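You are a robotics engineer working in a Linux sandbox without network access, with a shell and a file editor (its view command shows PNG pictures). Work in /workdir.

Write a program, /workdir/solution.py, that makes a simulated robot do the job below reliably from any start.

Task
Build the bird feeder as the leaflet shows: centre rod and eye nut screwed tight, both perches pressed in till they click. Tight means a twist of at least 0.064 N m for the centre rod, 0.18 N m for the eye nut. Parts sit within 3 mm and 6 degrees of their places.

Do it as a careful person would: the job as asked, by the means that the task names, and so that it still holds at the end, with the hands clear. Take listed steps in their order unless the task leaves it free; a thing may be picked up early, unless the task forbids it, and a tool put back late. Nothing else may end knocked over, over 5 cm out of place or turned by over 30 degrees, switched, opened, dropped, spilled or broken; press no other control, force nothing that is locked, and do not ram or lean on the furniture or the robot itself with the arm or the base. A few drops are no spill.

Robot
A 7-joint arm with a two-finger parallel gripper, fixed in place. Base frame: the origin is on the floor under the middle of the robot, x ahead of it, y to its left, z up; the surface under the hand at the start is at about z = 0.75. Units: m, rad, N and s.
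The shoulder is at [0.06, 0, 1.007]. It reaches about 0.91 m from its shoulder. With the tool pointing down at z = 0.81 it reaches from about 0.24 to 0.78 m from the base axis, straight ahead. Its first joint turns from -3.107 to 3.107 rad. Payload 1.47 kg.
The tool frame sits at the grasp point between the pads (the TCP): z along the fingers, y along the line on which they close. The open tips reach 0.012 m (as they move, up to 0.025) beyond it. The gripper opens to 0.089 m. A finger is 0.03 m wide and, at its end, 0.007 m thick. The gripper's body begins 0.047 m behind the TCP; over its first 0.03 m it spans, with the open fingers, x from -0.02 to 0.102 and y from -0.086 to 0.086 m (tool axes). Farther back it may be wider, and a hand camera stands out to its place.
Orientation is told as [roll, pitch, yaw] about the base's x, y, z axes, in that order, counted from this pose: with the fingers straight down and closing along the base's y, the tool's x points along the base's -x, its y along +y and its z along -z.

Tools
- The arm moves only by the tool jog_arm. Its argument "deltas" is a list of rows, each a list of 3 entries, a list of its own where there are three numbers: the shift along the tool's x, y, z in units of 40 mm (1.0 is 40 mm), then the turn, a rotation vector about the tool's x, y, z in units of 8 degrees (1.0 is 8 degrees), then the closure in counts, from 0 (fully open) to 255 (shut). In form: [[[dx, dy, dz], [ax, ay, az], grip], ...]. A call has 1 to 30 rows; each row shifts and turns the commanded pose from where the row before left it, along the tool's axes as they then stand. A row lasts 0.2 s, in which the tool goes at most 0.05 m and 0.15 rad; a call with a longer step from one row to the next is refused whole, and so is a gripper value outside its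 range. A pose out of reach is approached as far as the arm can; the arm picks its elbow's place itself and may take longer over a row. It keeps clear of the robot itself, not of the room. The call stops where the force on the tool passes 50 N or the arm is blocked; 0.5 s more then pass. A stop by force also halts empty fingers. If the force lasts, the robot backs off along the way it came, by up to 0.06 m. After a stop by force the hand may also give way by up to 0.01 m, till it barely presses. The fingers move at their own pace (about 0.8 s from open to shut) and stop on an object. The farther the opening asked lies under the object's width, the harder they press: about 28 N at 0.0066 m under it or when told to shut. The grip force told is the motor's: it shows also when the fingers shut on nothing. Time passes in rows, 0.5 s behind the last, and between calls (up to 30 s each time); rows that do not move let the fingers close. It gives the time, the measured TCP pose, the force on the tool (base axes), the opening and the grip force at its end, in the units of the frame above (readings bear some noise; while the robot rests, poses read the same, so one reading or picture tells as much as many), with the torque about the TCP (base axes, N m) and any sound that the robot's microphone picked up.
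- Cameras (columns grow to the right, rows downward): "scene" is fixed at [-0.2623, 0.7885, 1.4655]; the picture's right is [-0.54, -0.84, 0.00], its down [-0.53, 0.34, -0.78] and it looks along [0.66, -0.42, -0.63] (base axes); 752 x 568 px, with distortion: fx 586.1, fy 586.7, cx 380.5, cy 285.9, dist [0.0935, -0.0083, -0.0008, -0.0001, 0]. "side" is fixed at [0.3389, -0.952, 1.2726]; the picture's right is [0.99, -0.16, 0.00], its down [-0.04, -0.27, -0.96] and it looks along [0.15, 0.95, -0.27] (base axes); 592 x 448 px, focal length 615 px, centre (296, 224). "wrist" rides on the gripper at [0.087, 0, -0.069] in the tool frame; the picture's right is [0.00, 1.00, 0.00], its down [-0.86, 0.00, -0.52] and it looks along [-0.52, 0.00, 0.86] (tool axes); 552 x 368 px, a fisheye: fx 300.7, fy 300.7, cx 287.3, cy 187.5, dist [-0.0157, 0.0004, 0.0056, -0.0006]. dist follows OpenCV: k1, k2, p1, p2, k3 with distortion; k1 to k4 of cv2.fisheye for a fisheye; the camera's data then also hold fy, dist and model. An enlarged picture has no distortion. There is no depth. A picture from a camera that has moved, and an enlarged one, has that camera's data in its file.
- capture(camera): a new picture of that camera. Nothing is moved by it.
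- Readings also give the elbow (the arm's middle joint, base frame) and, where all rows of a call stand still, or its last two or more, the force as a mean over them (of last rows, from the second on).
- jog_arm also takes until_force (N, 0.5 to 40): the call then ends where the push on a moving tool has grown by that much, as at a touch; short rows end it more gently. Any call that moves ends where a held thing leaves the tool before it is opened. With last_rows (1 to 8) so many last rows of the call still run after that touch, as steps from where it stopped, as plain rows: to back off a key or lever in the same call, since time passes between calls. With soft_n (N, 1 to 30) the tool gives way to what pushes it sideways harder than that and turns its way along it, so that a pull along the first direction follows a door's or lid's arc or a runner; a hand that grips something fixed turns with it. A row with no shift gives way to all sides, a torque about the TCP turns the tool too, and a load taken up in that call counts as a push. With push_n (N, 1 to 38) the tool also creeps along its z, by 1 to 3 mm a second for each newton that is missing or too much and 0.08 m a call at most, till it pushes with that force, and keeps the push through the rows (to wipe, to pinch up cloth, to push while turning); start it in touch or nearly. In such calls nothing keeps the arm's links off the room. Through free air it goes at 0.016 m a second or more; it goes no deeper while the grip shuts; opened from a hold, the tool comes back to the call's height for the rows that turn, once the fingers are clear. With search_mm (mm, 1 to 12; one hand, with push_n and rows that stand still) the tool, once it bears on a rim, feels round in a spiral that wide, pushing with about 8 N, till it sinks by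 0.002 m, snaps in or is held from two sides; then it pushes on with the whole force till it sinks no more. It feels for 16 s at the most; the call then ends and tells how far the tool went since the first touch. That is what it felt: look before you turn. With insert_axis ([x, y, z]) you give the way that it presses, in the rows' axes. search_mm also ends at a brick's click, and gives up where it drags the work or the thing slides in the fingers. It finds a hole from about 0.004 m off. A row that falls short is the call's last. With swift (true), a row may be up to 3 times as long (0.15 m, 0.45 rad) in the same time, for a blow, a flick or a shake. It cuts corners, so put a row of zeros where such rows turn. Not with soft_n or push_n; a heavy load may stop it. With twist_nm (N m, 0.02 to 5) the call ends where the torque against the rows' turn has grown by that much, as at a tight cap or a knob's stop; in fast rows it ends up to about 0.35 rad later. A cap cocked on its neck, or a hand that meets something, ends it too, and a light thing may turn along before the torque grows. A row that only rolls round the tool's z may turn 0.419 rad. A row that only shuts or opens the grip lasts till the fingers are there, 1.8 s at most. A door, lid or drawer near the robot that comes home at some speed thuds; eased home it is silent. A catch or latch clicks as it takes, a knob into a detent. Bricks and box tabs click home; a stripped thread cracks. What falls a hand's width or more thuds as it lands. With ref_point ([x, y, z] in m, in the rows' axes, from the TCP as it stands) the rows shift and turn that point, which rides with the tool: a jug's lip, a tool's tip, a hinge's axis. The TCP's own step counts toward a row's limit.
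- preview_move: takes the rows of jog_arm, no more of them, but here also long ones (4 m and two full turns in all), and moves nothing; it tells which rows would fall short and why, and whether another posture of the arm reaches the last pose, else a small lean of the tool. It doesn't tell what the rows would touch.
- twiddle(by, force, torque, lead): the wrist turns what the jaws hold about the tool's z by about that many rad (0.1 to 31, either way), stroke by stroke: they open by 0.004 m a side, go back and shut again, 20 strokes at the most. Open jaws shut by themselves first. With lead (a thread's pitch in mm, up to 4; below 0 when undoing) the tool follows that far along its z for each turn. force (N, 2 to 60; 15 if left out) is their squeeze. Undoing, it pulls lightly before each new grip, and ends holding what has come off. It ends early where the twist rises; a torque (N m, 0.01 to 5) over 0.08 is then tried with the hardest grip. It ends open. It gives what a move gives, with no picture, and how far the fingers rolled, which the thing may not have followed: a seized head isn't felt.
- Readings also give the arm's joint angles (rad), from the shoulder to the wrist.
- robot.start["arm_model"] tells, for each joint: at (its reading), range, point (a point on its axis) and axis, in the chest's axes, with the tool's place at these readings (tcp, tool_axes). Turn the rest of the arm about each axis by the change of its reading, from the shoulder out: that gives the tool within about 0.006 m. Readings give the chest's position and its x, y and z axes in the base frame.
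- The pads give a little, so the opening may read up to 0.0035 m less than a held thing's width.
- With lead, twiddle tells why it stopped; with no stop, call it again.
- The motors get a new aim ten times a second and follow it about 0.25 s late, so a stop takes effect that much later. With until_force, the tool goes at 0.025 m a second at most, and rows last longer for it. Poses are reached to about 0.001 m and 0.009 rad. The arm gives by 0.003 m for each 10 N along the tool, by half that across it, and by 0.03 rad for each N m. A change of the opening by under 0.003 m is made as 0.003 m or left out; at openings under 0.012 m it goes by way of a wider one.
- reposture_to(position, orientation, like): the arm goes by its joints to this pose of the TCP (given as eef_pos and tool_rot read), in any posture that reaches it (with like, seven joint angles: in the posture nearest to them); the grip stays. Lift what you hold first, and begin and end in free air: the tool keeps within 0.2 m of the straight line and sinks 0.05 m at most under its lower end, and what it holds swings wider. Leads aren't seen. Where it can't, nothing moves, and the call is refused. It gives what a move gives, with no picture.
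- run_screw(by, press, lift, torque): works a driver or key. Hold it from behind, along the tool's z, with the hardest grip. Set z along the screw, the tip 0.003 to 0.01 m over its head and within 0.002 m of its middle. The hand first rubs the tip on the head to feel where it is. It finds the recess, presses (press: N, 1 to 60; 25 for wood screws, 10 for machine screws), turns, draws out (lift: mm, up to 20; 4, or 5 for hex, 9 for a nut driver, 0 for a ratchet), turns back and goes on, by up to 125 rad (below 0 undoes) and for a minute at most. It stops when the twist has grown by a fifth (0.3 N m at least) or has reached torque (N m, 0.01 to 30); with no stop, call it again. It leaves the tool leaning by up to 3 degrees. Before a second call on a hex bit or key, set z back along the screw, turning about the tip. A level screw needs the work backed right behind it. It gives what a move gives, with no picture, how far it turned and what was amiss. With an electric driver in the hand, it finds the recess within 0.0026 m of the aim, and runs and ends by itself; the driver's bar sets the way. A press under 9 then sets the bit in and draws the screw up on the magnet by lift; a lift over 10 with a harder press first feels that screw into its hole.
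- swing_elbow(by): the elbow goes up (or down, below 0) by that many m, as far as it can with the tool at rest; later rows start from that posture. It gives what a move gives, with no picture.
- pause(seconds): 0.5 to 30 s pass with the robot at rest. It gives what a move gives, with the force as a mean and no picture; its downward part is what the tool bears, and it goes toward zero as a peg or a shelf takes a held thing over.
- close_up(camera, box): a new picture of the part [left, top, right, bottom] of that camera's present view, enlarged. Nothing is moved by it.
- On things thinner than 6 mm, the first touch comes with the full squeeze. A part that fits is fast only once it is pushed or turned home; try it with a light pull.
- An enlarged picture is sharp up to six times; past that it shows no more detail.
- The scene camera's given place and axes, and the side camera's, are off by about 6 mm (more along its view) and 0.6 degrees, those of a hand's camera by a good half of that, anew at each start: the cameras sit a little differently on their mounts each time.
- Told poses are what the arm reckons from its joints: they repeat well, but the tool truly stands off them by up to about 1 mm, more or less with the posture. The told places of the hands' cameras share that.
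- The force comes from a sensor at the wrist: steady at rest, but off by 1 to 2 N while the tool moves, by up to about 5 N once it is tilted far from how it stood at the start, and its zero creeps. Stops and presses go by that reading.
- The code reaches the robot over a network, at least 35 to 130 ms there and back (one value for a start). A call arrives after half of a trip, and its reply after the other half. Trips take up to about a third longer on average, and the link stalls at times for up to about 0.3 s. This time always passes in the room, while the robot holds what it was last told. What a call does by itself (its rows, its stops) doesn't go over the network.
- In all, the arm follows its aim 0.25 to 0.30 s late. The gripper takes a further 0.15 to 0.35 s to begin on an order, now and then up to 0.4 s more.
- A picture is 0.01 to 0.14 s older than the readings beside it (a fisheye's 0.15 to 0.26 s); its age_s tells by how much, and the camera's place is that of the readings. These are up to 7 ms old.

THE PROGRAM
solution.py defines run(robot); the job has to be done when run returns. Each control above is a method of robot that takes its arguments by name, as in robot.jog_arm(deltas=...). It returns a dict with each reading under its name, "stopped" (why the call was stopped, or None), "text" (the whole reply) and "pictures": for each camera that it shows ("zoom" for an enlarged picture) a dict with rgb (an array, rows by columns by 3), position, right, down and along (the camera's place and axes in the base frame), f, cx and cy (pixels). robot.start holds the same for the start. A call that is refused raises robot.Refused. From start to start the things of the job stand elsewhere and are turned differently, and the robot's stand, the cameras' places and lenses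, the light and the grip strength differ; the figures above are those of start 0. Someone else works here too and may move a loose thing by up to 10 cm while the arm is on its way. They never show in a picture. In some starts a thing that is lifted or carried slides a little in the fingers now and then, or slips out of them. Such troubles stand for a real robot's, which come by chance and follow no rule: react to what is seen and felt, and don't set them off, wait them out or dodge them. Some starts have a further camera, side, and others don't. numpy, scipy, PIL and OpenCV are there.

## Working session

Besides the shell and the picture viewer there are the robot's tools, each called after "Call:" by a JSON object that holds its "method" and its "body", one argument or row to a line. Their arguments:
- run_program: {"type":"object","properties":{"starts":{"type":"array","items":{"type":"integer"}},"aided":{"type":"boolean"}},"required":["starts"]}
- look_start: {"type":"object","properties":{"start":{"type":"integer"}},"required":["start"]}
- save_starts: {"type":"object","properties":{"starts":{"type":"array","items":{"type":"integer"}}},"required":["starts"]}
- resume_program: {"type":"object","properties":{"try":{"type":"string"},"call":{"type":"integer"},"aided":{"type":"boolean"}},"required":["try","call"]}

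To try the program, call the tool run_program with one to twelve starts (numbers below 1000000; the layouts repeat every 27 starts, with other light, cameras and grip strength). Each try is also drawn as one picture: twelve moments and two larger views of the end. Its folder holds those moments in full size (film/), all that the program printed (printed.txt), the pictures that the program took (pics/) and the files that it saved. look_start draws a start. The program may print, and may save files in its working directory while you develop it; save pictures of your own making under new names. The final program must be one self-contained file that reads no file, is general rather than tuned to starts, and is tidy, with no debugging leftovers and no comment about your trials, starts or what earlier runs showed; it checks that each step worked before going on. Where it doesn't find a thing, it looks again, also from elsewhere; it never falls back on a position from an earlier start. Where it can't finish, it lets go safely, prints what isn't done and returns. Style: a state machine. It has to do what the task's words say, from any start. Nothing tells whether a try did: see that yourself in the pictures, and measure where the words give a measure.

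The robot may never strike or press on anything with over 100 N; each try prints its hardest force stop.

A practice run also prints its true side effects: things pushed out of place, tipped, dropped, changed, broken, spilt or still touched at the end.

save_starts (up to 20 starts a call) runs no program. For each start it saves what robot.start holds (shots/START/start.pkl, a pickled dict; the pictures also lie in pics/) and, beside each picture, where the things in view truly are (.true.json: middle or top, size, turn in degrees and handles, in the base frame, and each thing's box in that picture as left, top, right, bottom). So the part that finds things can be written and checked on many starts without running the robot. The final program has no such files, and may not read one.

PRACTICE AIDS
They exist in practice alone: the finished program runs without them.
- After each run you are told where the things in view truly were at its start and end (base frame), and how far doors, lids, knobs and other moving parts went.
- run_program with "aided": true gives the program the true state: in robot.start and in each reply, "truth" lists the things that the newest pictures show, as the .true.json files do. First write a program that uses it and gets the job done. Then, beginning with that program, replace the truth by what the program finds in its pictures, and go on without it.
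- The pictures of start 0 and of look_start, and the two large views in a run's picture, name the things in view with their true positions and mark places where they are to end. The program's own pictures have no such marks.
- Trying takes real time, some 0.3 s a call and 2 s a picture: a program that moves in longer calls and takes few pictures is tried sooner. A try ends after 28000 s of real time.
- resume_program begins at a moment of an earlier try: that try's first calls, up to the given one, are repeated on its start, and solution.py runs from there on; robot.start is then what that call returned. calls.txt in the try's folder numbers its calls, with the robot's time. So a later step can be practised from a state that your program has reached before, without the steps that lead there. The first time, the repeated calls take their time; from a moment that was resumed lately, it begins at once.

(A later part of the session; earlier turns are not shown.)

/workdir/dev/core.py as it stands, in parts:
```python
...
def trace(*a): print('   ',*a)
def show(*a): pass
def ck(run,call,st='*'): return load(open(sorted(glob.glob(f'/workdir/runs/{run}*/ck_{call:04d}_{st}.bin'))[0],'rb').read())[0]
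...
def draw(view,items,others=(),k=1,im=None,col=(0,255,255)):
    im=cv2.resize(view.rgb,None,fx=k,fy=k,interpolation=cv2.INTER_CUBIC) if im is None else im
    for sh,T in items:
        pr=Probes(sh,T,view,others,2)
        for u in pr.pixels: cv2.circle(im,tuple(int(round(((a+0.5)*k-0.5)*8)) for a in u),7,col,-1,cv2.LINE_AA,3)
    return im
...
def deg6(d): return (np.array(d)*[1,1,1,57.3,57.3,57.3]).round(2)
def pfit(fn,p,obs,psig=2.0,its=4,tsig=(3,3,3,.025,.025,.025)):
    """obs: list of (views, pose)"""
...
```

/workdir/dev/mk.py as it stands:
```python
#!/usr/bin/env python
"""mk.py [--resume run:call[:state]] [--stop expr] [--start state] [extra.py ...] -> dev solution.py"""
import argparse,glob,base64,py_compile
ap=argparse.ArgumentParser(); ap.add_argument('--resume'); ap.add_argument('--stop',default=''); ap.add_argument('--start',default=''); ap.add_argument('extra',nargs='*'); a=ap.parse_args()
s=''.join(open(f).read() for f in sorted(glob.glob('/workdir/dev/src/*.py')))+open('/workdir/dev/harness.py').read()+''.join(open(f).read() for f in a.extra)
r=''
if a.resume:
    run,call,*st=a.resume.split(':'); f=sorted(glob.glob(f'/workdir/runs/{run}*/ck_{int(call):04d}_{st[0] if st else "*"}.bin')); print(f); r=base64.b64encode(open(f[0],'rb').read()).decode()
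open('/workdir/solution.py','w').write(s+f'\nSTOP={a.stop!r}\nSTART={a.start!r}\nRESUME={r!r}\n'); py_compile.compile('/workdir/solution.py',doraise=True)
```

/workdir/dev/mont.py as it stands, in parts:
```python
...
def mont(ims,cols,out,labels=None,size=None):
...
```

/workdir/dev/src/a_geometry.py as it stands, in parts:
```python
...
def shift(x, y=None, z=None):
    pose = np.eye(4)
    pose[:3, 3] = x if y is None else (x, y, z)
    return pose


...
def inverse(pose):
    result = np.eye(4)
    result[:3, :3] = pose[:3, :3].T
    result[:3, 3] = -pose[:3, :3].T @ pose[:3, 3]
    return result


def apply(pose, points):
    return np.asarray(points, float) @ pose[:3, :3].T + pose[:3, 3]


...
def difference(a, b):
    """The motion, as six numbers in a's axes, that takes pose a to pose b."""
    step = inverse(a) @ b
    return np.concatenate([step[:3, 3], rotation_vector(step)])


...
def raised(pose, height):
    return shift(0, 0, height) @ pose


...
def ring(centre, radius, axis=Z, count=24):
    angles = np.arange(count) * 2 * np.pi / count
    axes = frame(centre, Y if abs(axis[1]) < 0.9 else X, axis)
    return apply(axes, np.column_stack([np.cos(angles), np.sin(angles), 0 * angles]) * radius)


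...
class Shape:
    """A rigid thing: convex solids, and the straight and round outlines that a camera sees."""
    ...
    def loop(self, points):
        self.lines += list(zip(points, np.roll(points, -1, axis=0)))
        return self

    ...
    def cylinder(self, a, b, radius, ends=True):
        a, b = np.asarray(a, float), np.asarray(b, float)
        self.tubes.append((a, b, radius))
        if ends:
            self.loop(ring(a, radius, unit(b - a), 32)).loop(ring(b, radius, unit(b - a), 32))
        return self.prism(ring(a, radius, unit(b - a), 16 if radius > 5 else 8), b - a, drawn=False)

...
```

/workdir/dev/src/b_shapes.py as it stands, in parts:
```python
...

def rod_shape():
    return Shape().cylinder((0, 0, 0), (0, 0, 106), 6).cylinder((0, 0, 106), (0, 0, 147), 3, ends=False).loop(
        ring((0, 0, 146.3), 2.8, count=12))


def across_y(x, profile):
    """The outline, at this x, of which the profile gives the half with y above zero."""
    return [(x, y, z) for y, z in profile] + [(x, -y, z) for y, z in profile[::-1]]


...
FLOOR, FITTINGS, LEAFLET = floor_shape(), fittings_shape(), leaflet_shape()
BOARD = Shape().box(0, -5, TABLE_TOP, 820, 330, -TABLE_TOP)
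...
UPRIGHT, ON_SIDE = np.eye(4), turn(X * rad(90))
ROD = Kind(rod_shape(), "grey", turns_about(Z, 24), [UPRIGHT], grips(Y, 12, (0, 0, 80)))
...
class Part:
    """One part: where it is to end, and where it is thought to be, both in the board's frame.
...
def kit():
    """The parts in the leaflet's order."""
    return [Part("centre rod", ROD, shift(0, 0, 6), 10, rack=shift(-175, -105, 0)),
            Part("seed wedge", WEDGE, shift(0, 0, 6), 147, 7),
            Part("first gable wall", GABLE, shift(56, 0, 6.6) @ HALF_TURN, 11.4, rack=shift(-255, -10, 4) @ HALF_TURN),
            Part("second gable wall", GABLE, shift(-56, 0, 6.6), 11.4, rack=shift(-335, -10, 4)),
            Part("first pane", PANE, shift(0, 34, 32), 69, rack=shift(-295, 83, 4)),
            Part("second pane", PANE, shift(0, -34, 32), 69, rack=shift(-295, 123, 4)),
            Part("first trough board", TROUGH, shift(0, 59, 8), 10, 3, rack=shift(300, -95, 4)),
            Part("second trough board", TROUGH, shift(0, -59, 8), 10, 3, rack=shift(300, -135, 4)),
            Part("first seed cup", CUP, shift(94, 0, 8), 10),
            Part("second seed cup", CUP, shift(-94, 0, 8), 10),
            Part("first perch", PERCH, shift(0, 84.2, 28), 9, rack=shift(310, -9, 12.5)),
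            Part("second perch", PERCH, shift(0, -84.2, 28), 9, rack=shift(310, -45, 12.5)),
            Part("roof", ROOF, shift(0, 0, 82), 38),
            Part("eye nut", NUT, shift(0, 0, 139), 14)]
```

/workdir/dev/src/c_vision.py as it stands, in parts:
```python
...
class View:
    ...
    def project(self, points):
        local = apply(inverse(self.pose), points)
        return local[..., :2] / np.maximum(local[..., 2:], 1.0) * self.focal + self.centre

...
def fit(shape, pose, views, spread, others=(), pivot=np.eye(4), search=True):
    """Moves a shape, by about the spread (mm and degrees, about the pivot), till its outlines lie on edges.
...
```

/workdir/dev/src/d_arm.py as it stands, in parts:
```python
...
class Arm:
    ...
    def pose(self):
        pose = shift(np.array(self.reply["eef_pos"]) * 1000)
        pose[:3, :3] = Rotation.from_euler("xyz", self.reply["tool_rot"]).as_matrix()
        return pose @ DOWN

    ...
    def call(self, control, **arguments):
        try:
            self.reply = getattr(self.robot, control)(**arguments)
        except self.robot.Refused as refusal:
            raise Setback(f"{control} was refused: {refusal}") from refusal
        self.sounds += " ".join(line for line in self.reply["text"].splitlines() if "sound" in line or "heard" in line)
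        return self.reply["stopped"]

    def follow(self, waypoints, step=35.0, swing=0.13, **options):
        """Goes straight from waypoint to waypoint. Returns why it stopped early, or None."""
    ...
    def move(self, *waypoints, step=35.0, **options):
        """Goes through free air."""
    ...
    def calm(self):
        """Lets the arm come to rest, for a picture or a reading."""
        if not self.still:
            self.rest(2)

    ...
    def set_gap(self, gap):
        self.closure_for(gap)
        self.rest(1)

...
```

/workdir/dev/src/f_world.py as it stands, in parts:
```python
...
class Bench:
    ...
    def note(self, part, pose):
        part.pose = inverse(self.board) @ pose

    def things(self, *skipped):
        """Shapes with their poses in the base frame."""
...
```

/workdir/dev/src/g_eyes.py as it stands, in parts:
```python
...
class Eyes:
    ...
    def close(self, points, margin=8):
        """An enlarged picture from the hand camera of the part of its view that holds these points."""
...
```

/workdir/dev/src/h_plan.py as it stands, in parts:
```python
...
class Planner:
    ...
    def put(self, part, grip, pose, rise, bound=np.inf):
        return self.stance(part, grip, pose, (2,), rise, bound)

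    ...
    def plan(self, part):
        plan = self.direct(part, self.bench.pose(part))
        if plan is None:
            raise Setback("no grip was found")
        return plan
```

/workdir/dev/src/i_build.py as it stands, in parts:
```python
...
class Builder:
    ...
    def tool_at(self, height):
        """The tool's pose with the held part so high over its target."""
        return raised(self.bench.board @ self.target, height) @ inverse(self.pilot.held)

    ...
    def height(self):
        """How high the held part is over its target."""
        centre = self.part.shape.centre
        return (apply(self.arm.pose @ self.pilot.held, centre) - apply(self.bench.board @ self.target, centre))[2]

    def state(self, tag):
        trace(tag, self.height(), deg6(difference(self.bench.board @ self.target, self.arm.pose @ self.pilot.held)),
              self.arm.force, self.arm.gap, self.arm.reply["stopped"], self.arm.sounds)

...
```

Call:
{"method": "resume_program", "body": {
  "try": "011_start0",
  "call": 36
}}

```text
start 0: the program ran to its end; ended at 254 s after 88 calls; force stops 0; side effects: none; picture: runs/012_start0/film.png
truly, at the start (base frame, m): seed wedge middle [0.185, 0.66, 0.78], turned -163.0 degrees; gable wall middle [0.23, 0.619, 0.82], turned -45.0 degrees; clear pane middle [0.324, 0.656, 0.796], turned -45.0 degrees; trough board middle [0.59, 0.081, 0.78], turned -45.0 degrees; seed cup middle [0.56, 0.256, 0.778], turned 34.0 degrees; gable wall middle [0.286, 0.562, 0.82], turned 135.0 degrees; clear pane middle [0.352, 0.684, 0.796], turned -45.0 degrees; trough board middle [0.619, 0.11, 0.78], turned -45.0 degrees; seed cup middle [0.503, 0.565, 0.778], turned 60.0 degrees; feeder roof middle [0.776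, 0.214, 0.79], turned 148.0 degrees; centre rod middle [0.276, 0.438, 0.835], turned -45.0 degrees; perch middle [0.661, 0.138, 0.775], turned -45.0 degrees; perch middle [0.687, 0.163, 0.775], turned -45.0 degrees; eye nut middle [0.215, 0.424, 0.769], turned -27.0 degrees; feeder floor middle [0.474, 0.389, 0.778], turned -45.0 degrees; feeder project board middle [0.47, 0.385, 0.764], turned -45.0 degrees
truly, at the end (base frame, m): seed wedge middle [0.184, 0.66, 0.78], turned -163.0 degrees; gable wall middle [0.23, 0.619, 0.82], turned -45.0 degrees; clear pane middle [0.324, 0.656, 0.796], turned -45.0 degrees; trough board middle [0.59, 0.081, 0.78], turned -45.0 degrees; seed cup middle [0.56, 0.256, 0.778], turned 34.0 degrees; gable wall middle [0.286, 0.562, 0.82], turned 135.0 degrees; clear pane middle [0.352, 0.685, 0.796], turned -45.0 degrees; trough board middle [0.619, 0.11, 0.78], turned -45.0 degrees; seed cup middle [0.503, 0.565, 0.778], turned 60.0 degrees; feeder roof middle [0.776, 0.214, 0.79], turned 148.0 degrees; centre rod middle [0.473, 0.389, 0.842], turned -122.0 degrees; perch middle [0.661, 0.138, 0.775], turned -45.0 degrees; perch middle [0.687, 0.163, 0.775], turned -45.0 degrees; eye nut middle [0.215, 0.424, 0.769], turned -27.0 degrees; feeder floor middle [0.473, 0.389, 0.778], turned -45.0 degrees; feeder project board middle [0.47, 0.385, 0.764], turned -45.0 degrees
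```

```bash
cd /workdir/runs; cat 012*/trace.txt | cut -c1-260
```

```text
    [36] t=74 line_up centre rod
    floor 0.93 [ 0.05 -0.28 -0.36  0.01  0.    0.48]
    [38] t=75 seat centre rod
    over 15.36 [-0.12  0.12 15.36  0.12  0.18 -0.42] [ 0.54 -0.28 -1.03] 11.50 None 
    down 15.06 [-0.04  0.68 15.06  0.23  0.18 -0.42] [ 0.7 -0.2 -0.1] 11.50 stopped in row 3: the force on the tool changed by as much as was asked; the commanded pose now lies on the row's line, as far along as the tool got 
    clock: 78.7
eef_pos: [0.4726, 0.3895, 0.8874]
tool_rot: [0.004, 0.007, -0.784]
wrist_force: [0.7, -0.2, -0.1]
moment: [0.02, 0.1, 0.01]
finger_gap: 0.0115
grip_force: 27.7
joint angles: [1.016, 0.414, -0.302, 1.751, 0.15, 0.997, -1.702]
elbow: [0.1588, 0.131, 1.2552]
joints allow a turn about the tool's z of: [5.236, -1.396]
chest position: [-0.0002, 0.0003, 1.007]
chest axes: [[1.0, 0.0, 0.0], [0.0, 1.0, 0.0], [0.0, 0.0, 1.0]]
stopped in row 3: the force on the tool changed by as much as was asked; the commanded pose now lies on the row's line, as far along as the tool got {'eef_pos': [0.4726, 0.3895, 0.8874], 'tool_rot': [0.004, 0.007, -0.784], 'wrist_force': [0.7, -0.2, -0.1], 'mo
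    press 15.06 [ 0.03  0.36 15.06  0.18  0.18 -0.36] [0.72 0.25 2.33] 11.50 None 
    0 83.30 [-0.47 -0.68] 14.96 [ 0.2 -0.4  3.8] [0.06, -0.12, 0.01] None [-0.21  0.47 -1.03 -0.31  0.18  0.16] 
    0 85.50 [-0.64  0.33] 14.16 [ 0.1  0.2 -1.3] [-0.04, 0.02, 0.01] None [-0.35  0.16 -0.4   0.05  0.12  0.13] 
    0 87.80 [-0.83  1.32] 13.86 [ 0.4 -0.2 -1.1] [0.02, 0.05, 0.01] None [-0.39  0.2  -0.27  0.31  0.05  0.12] 
    0 90.40 [-1.02  2.31] 14.16 [ 0.7 -0.2 -0.9] [0.08, 0.03, 0.01] None [ 0.12 -0.04 -0.74  0.32 -0.2   0.2 ] 
    regrip [ 0.28 -0.02  0.01] 12.00 [-0.02, 0.01, 0.0]
    1 100.30 [-0.39 -1.12] 14.06 [ 1.9  2.7 -0.2] [-0.05, 0.01, 0.03] None [-0.06  0.19 -0.84 -0.36  0.16  0.12] 
    1 102.80 [-0.58  0.03] 13.96 [ 4.1  1.2 -0.5] [0.06, -0.03, 0.01] None [ 0.84  1.12 -0.94 -0.1   0.35  0.28] 
    1 105.20 [-0.78  1.16] 13.66 [ 2.4 -2.3  0.5] [0.01, 0.1, 0.03] None [ 2.16  0.61 -0.83  0.1   0.11  0.33] 
    1 108.00 [-1.02  2.27] 13.36 [ 1.2 -3.   0.1] [0.01, 0.03, 0.02] None [ 1.71 -0.05 -0.72  0.2   0.09  0.09] 
    regrip [ 0.16 -0.33 -0.04] 12.00 [-0.02, 0.04, 0.01]
    2 117.40 [-0.37 -1.11] 11.96 [ 0.6 -0.2 -0.2] [0.02, 0.07, 0.0] None [ 0.42  0.28  0.49 -0.01  0.11  0.26] 
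    2 120.70 [-0.59  0.03] 11.66 [ 3.1 -0.9  0.1] [0.0, 0.05, 0.02] None [ 0.5   0.34  0.59 -0.04  0.23  0.56] 
    2 123.10 [-0.8   1.16] 11.16 [ 2.2 -2.2  0.1] [0.02, 0.01, 0.02] None [0.92 0.33 0.9  0.21 0.11 0.42] 
    2 125.50 [-1.01  2.28] 11.36 [ 2.5 -2.6  0.1] [-0.06, 0.04, 0.02] None [ 0.92 -0.21  0.5   0.09 -0.02  0.6 ] 
    regrip [-0.8  -0.65  0.13] 11.50 [0.0, 0.06, 0.02]
    3 135.30 [-0.36 -1.11] 11.76 [0.2 0.  0.1] [0.05, -0.06, 0.0] None [ 0.3  -0.15 -0.09 -0.13  0.11  0.31] 
    3 138.50 [-0.59  0.02] 11.96 [ 2.9 -0.6 -1.6] [-0.07, -0.01, 0.01] None [ 0.21  0.05 -0.48 -0.1   0.23  0.08] 
    3 141.80 [-0.79  1.16] 12.26 [ 1.8 -1.2 -0.3] [-0.01, 0.11, 0.0] None [ 0.24  0.62 -0.98  0.15 -0.01  0.43] 
    3 145.00 [-0.99  2.28] 11.66 [ 1.  -1.4 -1.3] [0.04, -0.06, 0.03] None [ 0.38 -0.24 -0.57  0.03 -0.14  0.2 ] 
    regrip [ 0.1  -0.04 -0.05] 12.00 [0.04, 0.03, 0.01]
    4 155.80 [-0.38 -1.13] 11.26 [ 0.5 -0.3 -1.9] [0.07, 0.04, 0.0] None [-0.06  0.09 -0.37 -0.13  0.22  0.18] 
    4 159.40 [-0.58  0.03] 11.46 [ 1.7 -0.7 -1.9] [-0.09, -0.09, 0.01] None [ 0.4   0.51 -0.76  0.07  0.17  0.39] 
    4 162.70 [-0.79  1.17] 11.86 [ 1.9 -2.3 -0.5] [-0.02, -0.05, 0.03] None [ 0.12  0.46 -1.36  0.21 -0.07  0.5 ] 
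    4 165.90 [-1.    2.29] 11.66 [ 0.5 -1.3 -0.6] [0.01, 0.01, 0.0] None [ 0.29  0.11 -1.35  0.09 -0.2   0.37] 
    regrip [0.3  0.2  0.16] 12.00 [0.05, 0.0, 0.02]
    5 177.30 [-0.36 -1.11] 10.66 [-2.  -2.5  1.3] [0.03, 0.01, 0.03] None [-1.15  0.49 -0.55 -0.01 -0.01  0.62] 
    5 179.70 [-0.55  0.03] 10.36 [-2.7 -1.3  1. ] [-0.03, 0.05, 0.02] None [-0.55  0.53 -0.44  0.07 -0.11  0.25] 
    5 182.10 [-0.79  1.15] 10.06 [-1.6  1.3  0.4] [-0.01, 0.1, 0.01] None [ 0.19 -0.1  -0.33  0.27 -0.3   0.35] 
    5 184.50 [-1.    2.27] 10.26 [0.  0.7 0.3] [-0.03, 0.08, 0.0] None [ 0.04 -1.28 -0.73 -0.03 -0.42  0.66] 
    regrip [-0.79 -0.73  0.5 ] 11.50 [-0.05, -0.01, 0.01]
    6 194.60 [-0.37 -1.12] 8.96 [ 2.5  2.  -0.1] [0.04, 0.07, 0.02] None [ 0.39  0.39  0.38 -0.24  0.11  0.16] 
    6 197.80 [-0.57  0.03] 8.96 [4.7 1.1 0. ] [-0.02, 0.07, 0.02] None [ 1.38  1.22  0.18 -0.1   0.35  0.36] 
    6 200.20 [-0.77  1.17] 8.66 [ 2.1 -1.9  0.1] [-0.09, -0.08, 0.02] None [2.14 0.25 0.28 0.1  0.05 0.63] 
    6 202.60 [-1.01  2.28] 8.56 [ 0.4 -3.7  0.3] [0.01, 0.01, 0.02] None [ 1.27 -0.76  0.19  0.08  0.26  0.72] 
    regrip [ 0.   -0.51 -0.04] 12.00 [0.01, 0.04, 0.01]
    7 211.80 [-0.34 -1.1 ] 9.16 [0.7 0.4 0. ] [-0.02, -0.02, 0.02] None [ 0.01  0.82 -0.6  -0.01 -0.01  0.31] 
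    7 214.60 [-0.57  0.03] 8.96 [ 2.8 -1.3  0.5] [-0.06, 0.01, 0.01] None [ 0.79  0.64 -0.59 -0.04  0.29  0.36] 
    7 217.00 [-0.77  1.16] 8.66 [ 2.5 -0.4  0. ] [-0.05, -0.03, 0.02] None [ 0.66  0.17 -0.49  0.1   0.22  0.2 ] 
    7 219.80 [-1.    2.27] 8.66 [ 1.4 -2.6 -0.1] [-0.04, -0.02, 0.01] None [ 0.61  0.1  -0.68  0.08  0.21  0.15] 
    regrip [-0.05 -0.27  0.33] 12.00 [0.02, -0.02, 0.01]
    8 230.50 [-0.36 -1.11] 7.26 [-2.2 -2.3  1.1] [0.04, -0.07, 0.02] None [-0.97  0.03  0.53 -0.07  0.05  0.46] 
    8 232.90 [-0.56  0.04] 6.96 [-3.2 -1.8  1.6] [0.0, 0.03, 0.02] None [-0.25  0.26  0.64 -0.1   0.06  0.51] 
    8 235.70 [-0.71  0.85] 6.66 [-0.7 -0.2  0.4] [0.0, 0.01, -0.06] stopped in row 8: the torque grew by the amount asked; the commanded pose is now the measured one [ 0.64  0.24  0.79  0.03 -0.09 -0.15] 
    clock: 235.7
eef_pos: [0.4727, 0.3891, 0.879]
tool_rot: [-0.002, -0.005, 2.791]
wrist_force: [-0.7, -0.2, 0.4]
moment: [0.0, 0.01, -0.06]
finger_gap: 0.012
grip_force: 27.9
joint angles: [1.349, 0.513, -0.707, 1.745, 0.389, 1.028, 0.852]
elbow: [0.1319, 0.167, 1.2429]
joints allow a turn about the tool's z of: [2.443, -4.189]
chest position: [-0.0002, 0.0003, 1.007]
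chest axes: [[1.0, 0.0, 0.0], [0.0, 1.0, 0.0], [0.0, 0.0, 1.0]]
stopped in row 8: the torque grew by the amount asked; the commanded pose is now the measured one
    more [0.01, 0.02, 0.05] [ 0.65  0.22  0.89  0.03 -0.08 -0.55] 
    more [0.0, -0.01, 0.07] [ 0.57  0.23  0.89 -0.02 -0.08 -0.49] 
    more [-0.03, 0.03, 0.08] [ 0.57  0.21  0.89  0.05 -0.13 -0.61] 
    more [-0.08, -0.01, 0.1] [ 0.58  0.19  0.89  0.06 -0.07 -0.49] 
    more [0.04, 0.0, 0.1] [ 0.62  0.03  0.89  0.06 -0.07 -0.72] 
    more [-0.05, 0.05, 0.08] [ 0.54  0.06  0.89  0.07 -0.07 -0.49] 
    [118] t=247 release centre rod
    [120] t=250 check centre rod
    check 0.82 [-0.16 -0.08  2.02 -0.61  0.39  0.  ]
    [124] t=254 choose centre rod
    end 254.10
```

```bash
cd /workdir/dev; cat > t9.py <<'E'
from core import *
b=ck('011',34); rod=b.bench.parts[0]
T=b.bench.board@shift(-175,-105,0)
def rodf(p):
    s=Shape().cylinder((0,0,0),(0,0,p[0]),p[2]).cylinder((0,0,p[0]),(0,0,p[1]),p[3],ends=False); return s.loop(ring((0,0,p[1]),p[4],count=12))
ims=[]
for v in b.views:
    im=draw(v,[(ROD.shape,b.bench.pose(rod))],k=2); ims.append(im)
import glob
from PIL import Image
print(sorted(glob.glob('/workdir/runs/012*/pics/*'))[-8:])
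b2=ck('012',124)
print(deg6(difference(b.bench.board,b.bench.pose(rod))))
mont([Image.fromarray(i) for i in ims],2,'/tmp/a.png',['a','b'],800)
E
python t9.py; cat mont.py; ls /workdir/runs/012*
```

```text
['/workdir/runs/012_start0/pics/048_zoom.json', '/workdir/runs/012_start0/pics/048_zoom.png', '/workdir/runs/012_start0/pics/154_zoom.json', '/workdir/runs/012_start0/pics/154_zoom.png']
[-174.85 -105.13   -0.87    0.12   -0.13    0.  ]
import sys, pickle, numpy as np
from PIL import Image, ImageDraw
def mont(ims,cols,out,labels=None,size=None):
    ims=[Image.fromarray(i) if isinstance(i,np.ndarray) else i for i in ims]
    if size: ims=[i.resize((size,int(size*i.height/i.width)),Image.LANCZOS) for i in ims]
    w=max(i.width for i in ims); h=max(i.height for i in ims)
    W=Image.new('RGB',(w*cols,h*((len(ims)+cols-1)//cols)))
    for j,i in enumerate(ims):
        W.paste(i,((j%cols)*w,(j//cols)*h))
        if labels: ImageDraw.Draw(W).text(((j%cols)*w+3,(j//cols)*h+3),str(labels[j]),fill=(255,0,255))
    W.save(out)
if __name__=='__main__':
    L=pickle.load(open(sys.argv[1],'rb')); idx=[int(x) for x in sys.argv[3].split(',')]
    mont([L[i-1]['pic']['rgb'] for i in idx],int(sys.argv[2]),'/tmp/a.png',idx,int(sys.argv[4]) if len(sys.argv)>4 else None)
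calls.txt
ck_0036_line_up.bin
ck_0038_seat.bin
ck_0118_release.bin
ck_0120_check.bin
ck_0124_choose.bin
film
film.png
pics
printed.txt
replies.txt
show_0124_001.jpg
solution.py
trace.txt
```

View /tmp/a.png

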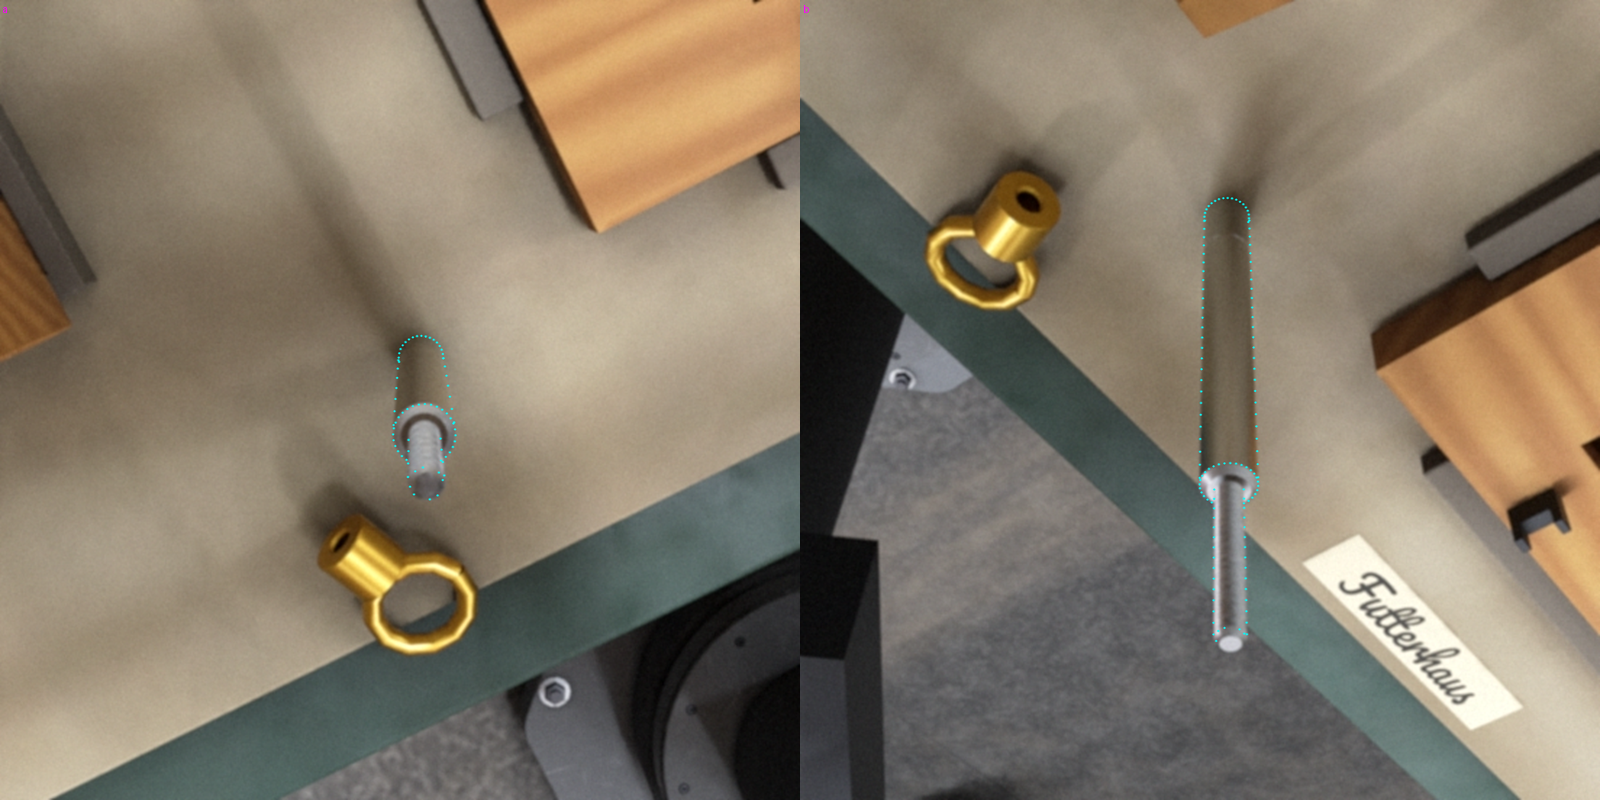

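View /workdir/runs/012_start0/show_0124_001.jpg

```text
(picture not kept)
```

```bash
cd /workdir/dev; cat > t9.py <<'E'
from core import *
from PIL import Image
b=ck('011',34); rod=b.bench.parts[0]
T=b.bench.board@shift(-175,-105,0)
def rodf(p):
    s=Shape().cylinder((0,0,0),(0,0,p[0]),p[2]).cylinder((0,0,p[0]),(0,0,p[1]-2),p[3],ends=False); return s.loop(ring((0,0,p[1]),p[4],count=12))
p,Ts=pfit(rodf,[106.5,150.5,6,3,2.1],[(b.views,T)],tsig=(1,1,0.01,.005,.005,.001),its=6)
print(deg6(difference(T,Ts[0])))
ims=[]
for v in b.views:
    im=draw(v,[(rodf(p),Ts[0])],k=3); u=v.project(apply(Ts[0],(0,0,120)))*3; x,y=u.astype(int); ims.append(im[max(y-300,0):y+300,x-200:x+200])
mont([Image.fromarray(i) for i in ims],2,'/tmp/a.png',['a','b'])
E
python t9.py
```

```text
rodf [104.96 146.71   5.87   3.02   2.29] 0.23
[-0.79  0.52 -0.    0.48  0.36  0.  ]
```

```bash
cd /workdir/dev; sed -i 's/tsig=(1,1,0.01,.005,.005,.001)/tsig=(1,1,0.01,.0002,.0002,.001)/' t9.py; python t9.py
```

```text
rodf [104.92 146.97   5.85   3.02   2.25] 0.2
[-0.13 -0.01 -0.    0.21  0.01  0.  ]
```

View /tmp/a.png

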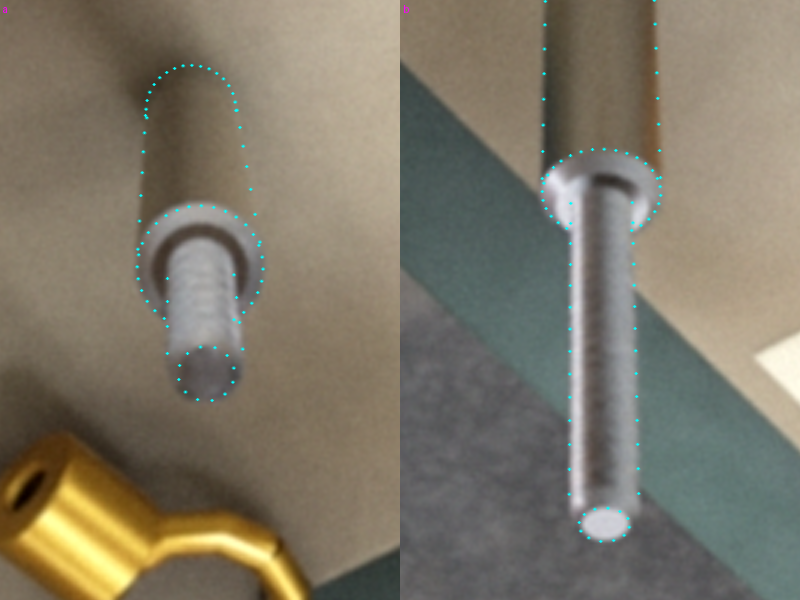

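```bash
cd /workdir/dev; python - <<'E'
p='src/b_shapes.py'; s=open(p).read()
a=s.index('def rod_shape'); b=s.index('def across_y')
s=s[:a]+'''def rod_shape():
    shape = Shape().cylinder((0, 0, 0), (0, 0, 105), 5.9).cylinder((0, 0, 105), (0, 0, 146), 3, ends=False)
    return shape.loop(ring((0, 0, 147), 2.25, count=12))


'''+s[b:]
s=s.replace('Part("centre rod", ROD, shift(0, 0, 6), 10, rack','Part("centre rod", ROD, shift(0, 0, 6.5), 15, 6, rack')
open(p,'w').write(s)
E
cat > x1.py <<'E'

def line_up(self):
    part, bench, arm, pilot = self.part, self.bench, self.arm, self.pilot
    arm.calm()
    pose = arm.pose @ pilot.held
    views = [self.eyes.close(apply(pose, part.shape.corners), 10), self.eyes.close(apply(bench.board, FLOOR.corners), 5)]
    seen = fit(part.shape, pose, views[:1], (1, 0.3, 1, 0.3, 1, 0.3), bench.things(part, BOARD), inverse(pilot.held))
    trace("held", seen.share, deg6(difference(UPRIGHT, inverse(arm.pose) @ seen.pose @ inverse(pilot.held))))
    others = [*bench.things(part, FLOOR, BOARD), (part.shape, pose)]
    floor = fit(FLOOR, bench.board, views, (1.5, 1.5, 0.5, 0.1, 0.1, 0.3), others)
    trace("floor", floor.share, floor.length, deg6(difference(bench.board, floor.pose)))
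    show(views[:1], part.shape, seen.pose, bench.things(part, BOARD))
    show(views[1:], FLOOR, floor.pose, others)
    bench.board = floor.pose
    return self.seat
def last(arm): return " | ".join(l for l in arm.reply["text"].splitlines() if not l.startswith(("eef", "tool_rot", "wrist_f", "mean", "finger_g", "grip_f", "joint", "elbow", "chest")))
def seat(self):
    part, arm = self.part, self.arm
    top = self.tool_at(part.entry - part.release + 4)
    arm.move(top, step=8); arm.calm()
    self.state("over")
    for k in range(4):
        arm.follow([self.tool_at(-1) if k == 0 else raised(arm.aim, -self.height() - 1)], step=4, until_force=5)
        self.state("down")
        if self.height() < 1.5: break
        arm.call("jog_arm", deltas=[[[0, 0, 0], [0, 0, 0], 255]] * 3, push_n=10, search_mm=3, insert_axis=(-arm.pose[2, :3]).tolist())
        self.state("search"); trace(last(arm))
        arm.aim = arm.pose
        if self.height() < 1.5: break
    return self.release
def release(self):
    part, arm = self.part, self.arm
    self.bench.note(part, arm.pose @ self.pilot.held)
    arm.set_gap(self.plan.put.opening); self.state("open")
    self.pilot.load = None
    arm.aim = arm.pose
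    arm.follow([raised(arm.aim, 10)], step=3); self.state("up")
    arm.aim = arm.pose
    arm.move(raised(arm.aim, 30), step=8)
    part.pose = part.place
    part.fitted = True
    return self.check
Builder.line_up = line_up; Builder.seat = seat; Builder.release = release
E
./mk.py --resume 012:124 --stop "name=='locate' and 'pane' in part" x1.py; tail -3 ../runs/012*/calls.txt
```

```text
['/workdir/runs/012_start0/ck_0124_choose.bin']
122 253.1 s jog_arm
123 254.1 s jog_arm
124 254.2 s close_up
```

Call:
{"method": "resume_program", "body": {
  "try": "012_start0",
  "call": 124
}}

```text
start 0: the program ran to its end; ended at 422 s after 103 calls; force stops 0; side effects: none; picture: runs/013_start0/film.png
truly, at the start (base frame, m): seed wedge middle [0.185, 0.66, 0.78], turned -163.0 degrees; gable wall middle [0.23, 0.619, 0.82], turned -45.0 degrees; clear pane middle [0.324, 0.656, 0.796], turned -45.0 degrees; trough board middle [0.59, 0.081, 0.78], turned -45.0 degrees; seed cup middle [0.56, 0.256, 0.778], turned 34.0 degrees; gable wall middle [0.286, 0.562, 0.82], turned 135.0 degrees; clear pane middle [0.352, 0.684, 0.796], turned -45.0 degrees; trough board middle [0.619, 0.11, 0.78], turned -45.0 degrees; seed cup middle [0.503, 0.565, 0.778], turned 60.0 degrees; feeder roof middle [0.776, 0.214, 0.79], turned 148.0 degrees; centre rod middle [0.276, 0.438, 0.835], turned -45.0 degrees; perch middle [0.661, 0.138, 0.775], turned -45.0 degrees; perch middle [0.687, 0.163, 0.775], turned -45.0 degrees; eye nut middle [0.215, 0.424, 0.769], turned -27.0 degrees; feeder floor middle [0.474, 0.389, 0.778], turned -45.0 degrees; feeder project board middle [0.47, 0.385, 0.764], turned -45.0 degrees
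truly, at the end (base frame, m): seed wedge middle [0.473, 0.389, 0.786], turned 135.0 degrees; gable wall middle [0.433, 0.429, 0.822], turned -45.0 degrees; clear pane middle [0.324, 0.656, 0.796], turned -45.0 degrees; trough board middle [0.59, 0.081, 0.78], turned -45.0 degrees; seed cup middle [0.56, 0.256, 0.778], turned 34.0 degrees; gable wall middle [0.512, 0.35, 0.822], turned 135.0 degrees; clear pane middle [0.352, 0.685, 0.796], turned -45.0 degrees; trough board middle [0.619, 0.11, 0.78], turned -45.0 degrees; seed cup middle [0.503, 0.565, 0.778], turned 60.0 degrees; feeder roof middle [0.776, 0.214, 0.79], turned 148.0 degrees; centre rod middle [0.473, 0.389, 0.842], turned -121.0 degrees; perch middle [0.661, 0.138, 0.775], turned -45.0 degrees; perch middle [0.687, 0.163, 0.775], turned -45.0 degrees; eye nut middle [0.215, 0.424, 0.769], turned -27.0 degrees; feeder floor middle [0.473, 0.389, 0.778], turned -45.0 degrees; feeder project board middle [0.47, 0.385, 0.764], turned -45.0 degrees
```

```bash
cd /workdir/runs; cat 013*/trace.txt | cut -c1-420
```

```text
    [124] t=254 choose centre rod
    [124] t=254 locate seed wedge
    (0.68, 0.83, 2)
    moved [ 2.98  0.55 -5.66 -3.18 -1.47 -0.44]
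    [132] t=273 take seed wedge
    hover 0.77 [ 0.1  -0.21 -0.4   0.66  0.63 -0.4 ]
    gap 36.00 [-0.12  0.83  0.91] [ 0.13  0.02 -0.14 -0.23  0.02  0.04]
    [144] t=292 carry seed wedge
    [146] t=297 line_up seed wedge
    held 0.51 [-0.9  -0.36  0.72  0.3   0.48  0.17]
    floor 0.88 446.50 [-0.45 -0.12  0.09 -0.05  0.02 -0.54]
    [149] t=298 seat seed wedge
    over 144.12 [  1.17   0.29 144.12   0.05   0.08  -0.21] [-0.11  0.85  0.27] 36.00 None 
    down -1.48 [ 0.6  -0.29 -1.48 -0.15  0.08 -0.29] [2.5 0.1 3.4] 36.00 None 
    [153] t=309 release seed wedge
    open -1.98 [ 1.45  0.44 -1.98 -0.05  0.08  0.12] [1.41 0.43 3.23] 40.30 None 
    up 7.32 [ 1.39  0.15  7.32 -0.15  0.08  0.17] [0.2 1.1 0.7] 40.30 None 
    [156] t=313 check seed wedge
    check 0.57 [-0.73 -1.    0.08 -0.74  0.25  0.01]
    [160] t=322 choose seed wedge
    [160] t=322 locate first gable wall
    0.82
    moved [-0.14 -0.13  0.76  0.02  0.06 -0.03]
    [166] t=331 take first gable wall
    hover 0.82 [ 0.13  0.03  0.07 -0.1   0.09  0.06]
    gap 12.00 [0.42 0.06 0.01] [ 0.58  0.44  0.21 -0.04 -0.06  0.2 ]
    [178] t=348 carry first gable wall
    [179] t=353 line_up first gable wall
    held 0.29 [-0.63 -0.5  -0.44  0.19  0.07 -0.59]
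    floor 0.88 603.41 [-0.76  0.27  0.34 -0.02 -0.01  0.  ]
    [182] t=354 seat first gable wall
    over 15.08 [ 0.63 -1.18 15.08 -0.13 -0.05 -0.18] [-0.26 -0.05 -0.57] 12.00 None 
    down 11.98 [-0.01 -1.25 11.98 -0.13 -0.05 -0.18] [-0.2 -0.1  0.6] 12.00 stopped in row 4: the force on the tool changed by as much as was asked; the commanded pose now lies on the row's line, as far along as the tool got 
    search -0.26 [-1.49  0.29 -0.26 -0.01  0.24  0.22] [-0.87 -0.82  5.91] 12.00 stopped in row 3: it sank and bears again, or is held from two sides; the commanded pose is now the measured one 
    clock: 362.6 | moment: [-0.03, 0.13, 0.01] | the tool went since the first touch: [-0.0004, -0.0017, -0.0121] | stopped in row 3: it sank and bears again, or is held from two sides; the commanded pose is now the measured one
    [187] t=363 release first gable wall
    open -0.26 [-1.49  0.29 -0.26 -0.01  0.24  0.22] [ 0.33 -0.07  0.27] 16.00 None 
    up 9.74 [-1.33 -0.27  9.74 -0.01  0.24  0.22] [ 0.4 -0.4  0.1] 16.00 None 
    [190] t=367 check first gable wall
    check 0.69 [-0.05  0.28 -0.81 -0.45  0.32 -0.15]
    [192] t=370 choose first gable wall
    [192] t=370 locate second gable wall
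    0.74
    moved [ 1.2  -1.01  0.05 -0.06 -0.2   0.05]
    [200] t=382 take second gable wall
    hover 0.80 [ 0.17  0.57  0.15  0.19  0.01 -0.04]
    gap 12.00 [ 0.72 -0.03  0.07] [ 0.64 -0.42 -0.78 -0.28  0.18  0.42]
    [213] t=399 carry second gable wall
    [215] t=404 line_up second gable wall
    held 0.35 [ 0.25 -0.25 -0.79  0.46 -0.08 -0.11]
    floor 0.91 460.42 [ 0.07 -0.5  -0.17  0.04 -0.07 -0.09]
    [218] t=405 seat second gable wall
    over 15.77 [-1.18 -0.89 15.77 -0.04  0.23  0.43] [ 0.33 -0.08 -0.53] 12.00 None 
    down 11.88 [-1.25 -0.14 11.88  0.02  0.23  0.43] [-0.1 -0.1 -0.2] 12.00 stopped in row 4: the force on the tool changed by as much as was asked; the commanded pose now lies on the row's line, as far along as the tool got 
    search -0.65 [ 1.42 -1.33 -0.65 -0.44  0.    0.26] [-0.39 -0.72  6.46] 12.00 stopped in row 3: it sank and bears again, or is held from two sides; the commanded pose is now the measured one 
    clock: 415.7 | moment: [0.05, 0.02, 0.02] | the tool went since the first touch: [0.0008, -0.0021, -0.0122] | stopped in row 3: it sank and bears again, or is held from two sides; the commanded pose is now the measured one
    [222] t=416 release second gable wall
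    open -0.75 [ 1.42 -1.33 -0.75 -0.44  0.    0.26] [ 0.21 -0.49  0.25] 16.00 None 
    up 8.85 [ 1.49 -0.98  8.85 -0.44  0.    0.26] [ 0.5 -0.5 -0.3] 16.00 None 
    [225] t=420 check second gable wall
    check 0.71 [ 0.6   0.16 -0.22  0.38 -0.33  0.08]
    [227] t=422 choose second gable wall
    [227] t=422 locate first pane
    end 422.30
```

```bash
cd /workdir/dev; ./mk.py --resume 013:227:locate --stop "name=='locate' and 'nut' in part" x1.py
```

```text
['/workdir/runs/013_start0/ck_0227_locate.bin']
```

Call:
{"method": "resume_program", "body": {
  "try": "013_start0",
  "call": 227
}}

```text
start 0: the program ran to its end; ended at 828 s after 198 calls; force stops 0; side effects: bf cup1 is still touched; bf lip1 does not stay where it was left; picture: runs/014_start0/film.png
truly, at the start (base frame, m): seed wedge middle [0.185, 0.66, 0.78], turned -163.0 degrees; gable wall middle [0.23, 0.619, 0.82], turned -45.0 degrees; clear pane middle [0.324, 0.656, 0.796], turned -45.0 degrees; trough board middle [0.59, 0.081, 0.78], turned -45.0 degrees; seed cup middle [0.56, 0.256, 0.778], turned 34.0 degrees; gable wall middle [0.286, 0.562, 0.82], turned 135.0 degrees; clear pane middle [0.352, 0.684, 0.796], turned -45.0 degrees; trough board middle [0.619, 0.11, 0.78], turned -45.0 degrees; seed cup middle [0.503, 0.565, 0.778], turned 60.0 degrees; feeder roof middle [0.776, 0.214, 0.79], turned 148.0 degrees; centre rod middle [0.276, 0.438, 0.835], turned -45.0 degrees; perch middle [0.661, 0.138, 0.775], turned -45.0 degrees; perch middle [0.687, 0.163, 0.775], turned -45.0 degrees; eye nut middle [0.215, 0.424, 0.769], turned -27.0 degrees; feeder floor middle [0.474, 0.389, 0.778], turned -45.0 degrees; feeder project board middle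 [0.47, 0.385, 0.764], turned -45.0 degrees
truly, at the end (base frame, m): seed wedge middle [0.474, 0.39, 0.786], turned 135.0 degrees; gable wall middle [0.419, 0.418, 0.805], turned -50.0 degrees; clear pane middle [0.504, 0.45, 0.791], turned -49.0 degrees; trough board middle [0.433, 0.342, 0.817], turned 138.0 degrees; seed cup middle [0.405, 0.459, 0.813], turned 24.0 degrees; gable wall middle [0.513, 0.35, 0.822], turned 135.0 degrees; clear pane middle [0.413, 0.34, 0.781], turned -156.0 degrees; trough board middle [0.514, 0.427, 0.802], turned 139.0 degrees; seed cup middle [0.539, 0.324, 0.784], turned 119.0 degrees; feeder roof middle [0.776, 0.214, 0.79], turned 148.0 degrees; centre rod middle [0.474, 0.39, 0.842], turned -121.0 degrees; perch middle [0.661, 0.138, 0.775], turned -45.0 degrees; perch middle [0.687, 0.164, 0.775], turned -45.0 degrees; eye nut middle [0.215, 0.424, 0.768], turned -27.0 degrees; feeder floor middle [0.474, 0.39, 0.778], turned -45.0 degrees; feeder project board middle [0.47, 0.386, 0.764], turned -45.0 degrees
CRASH
```

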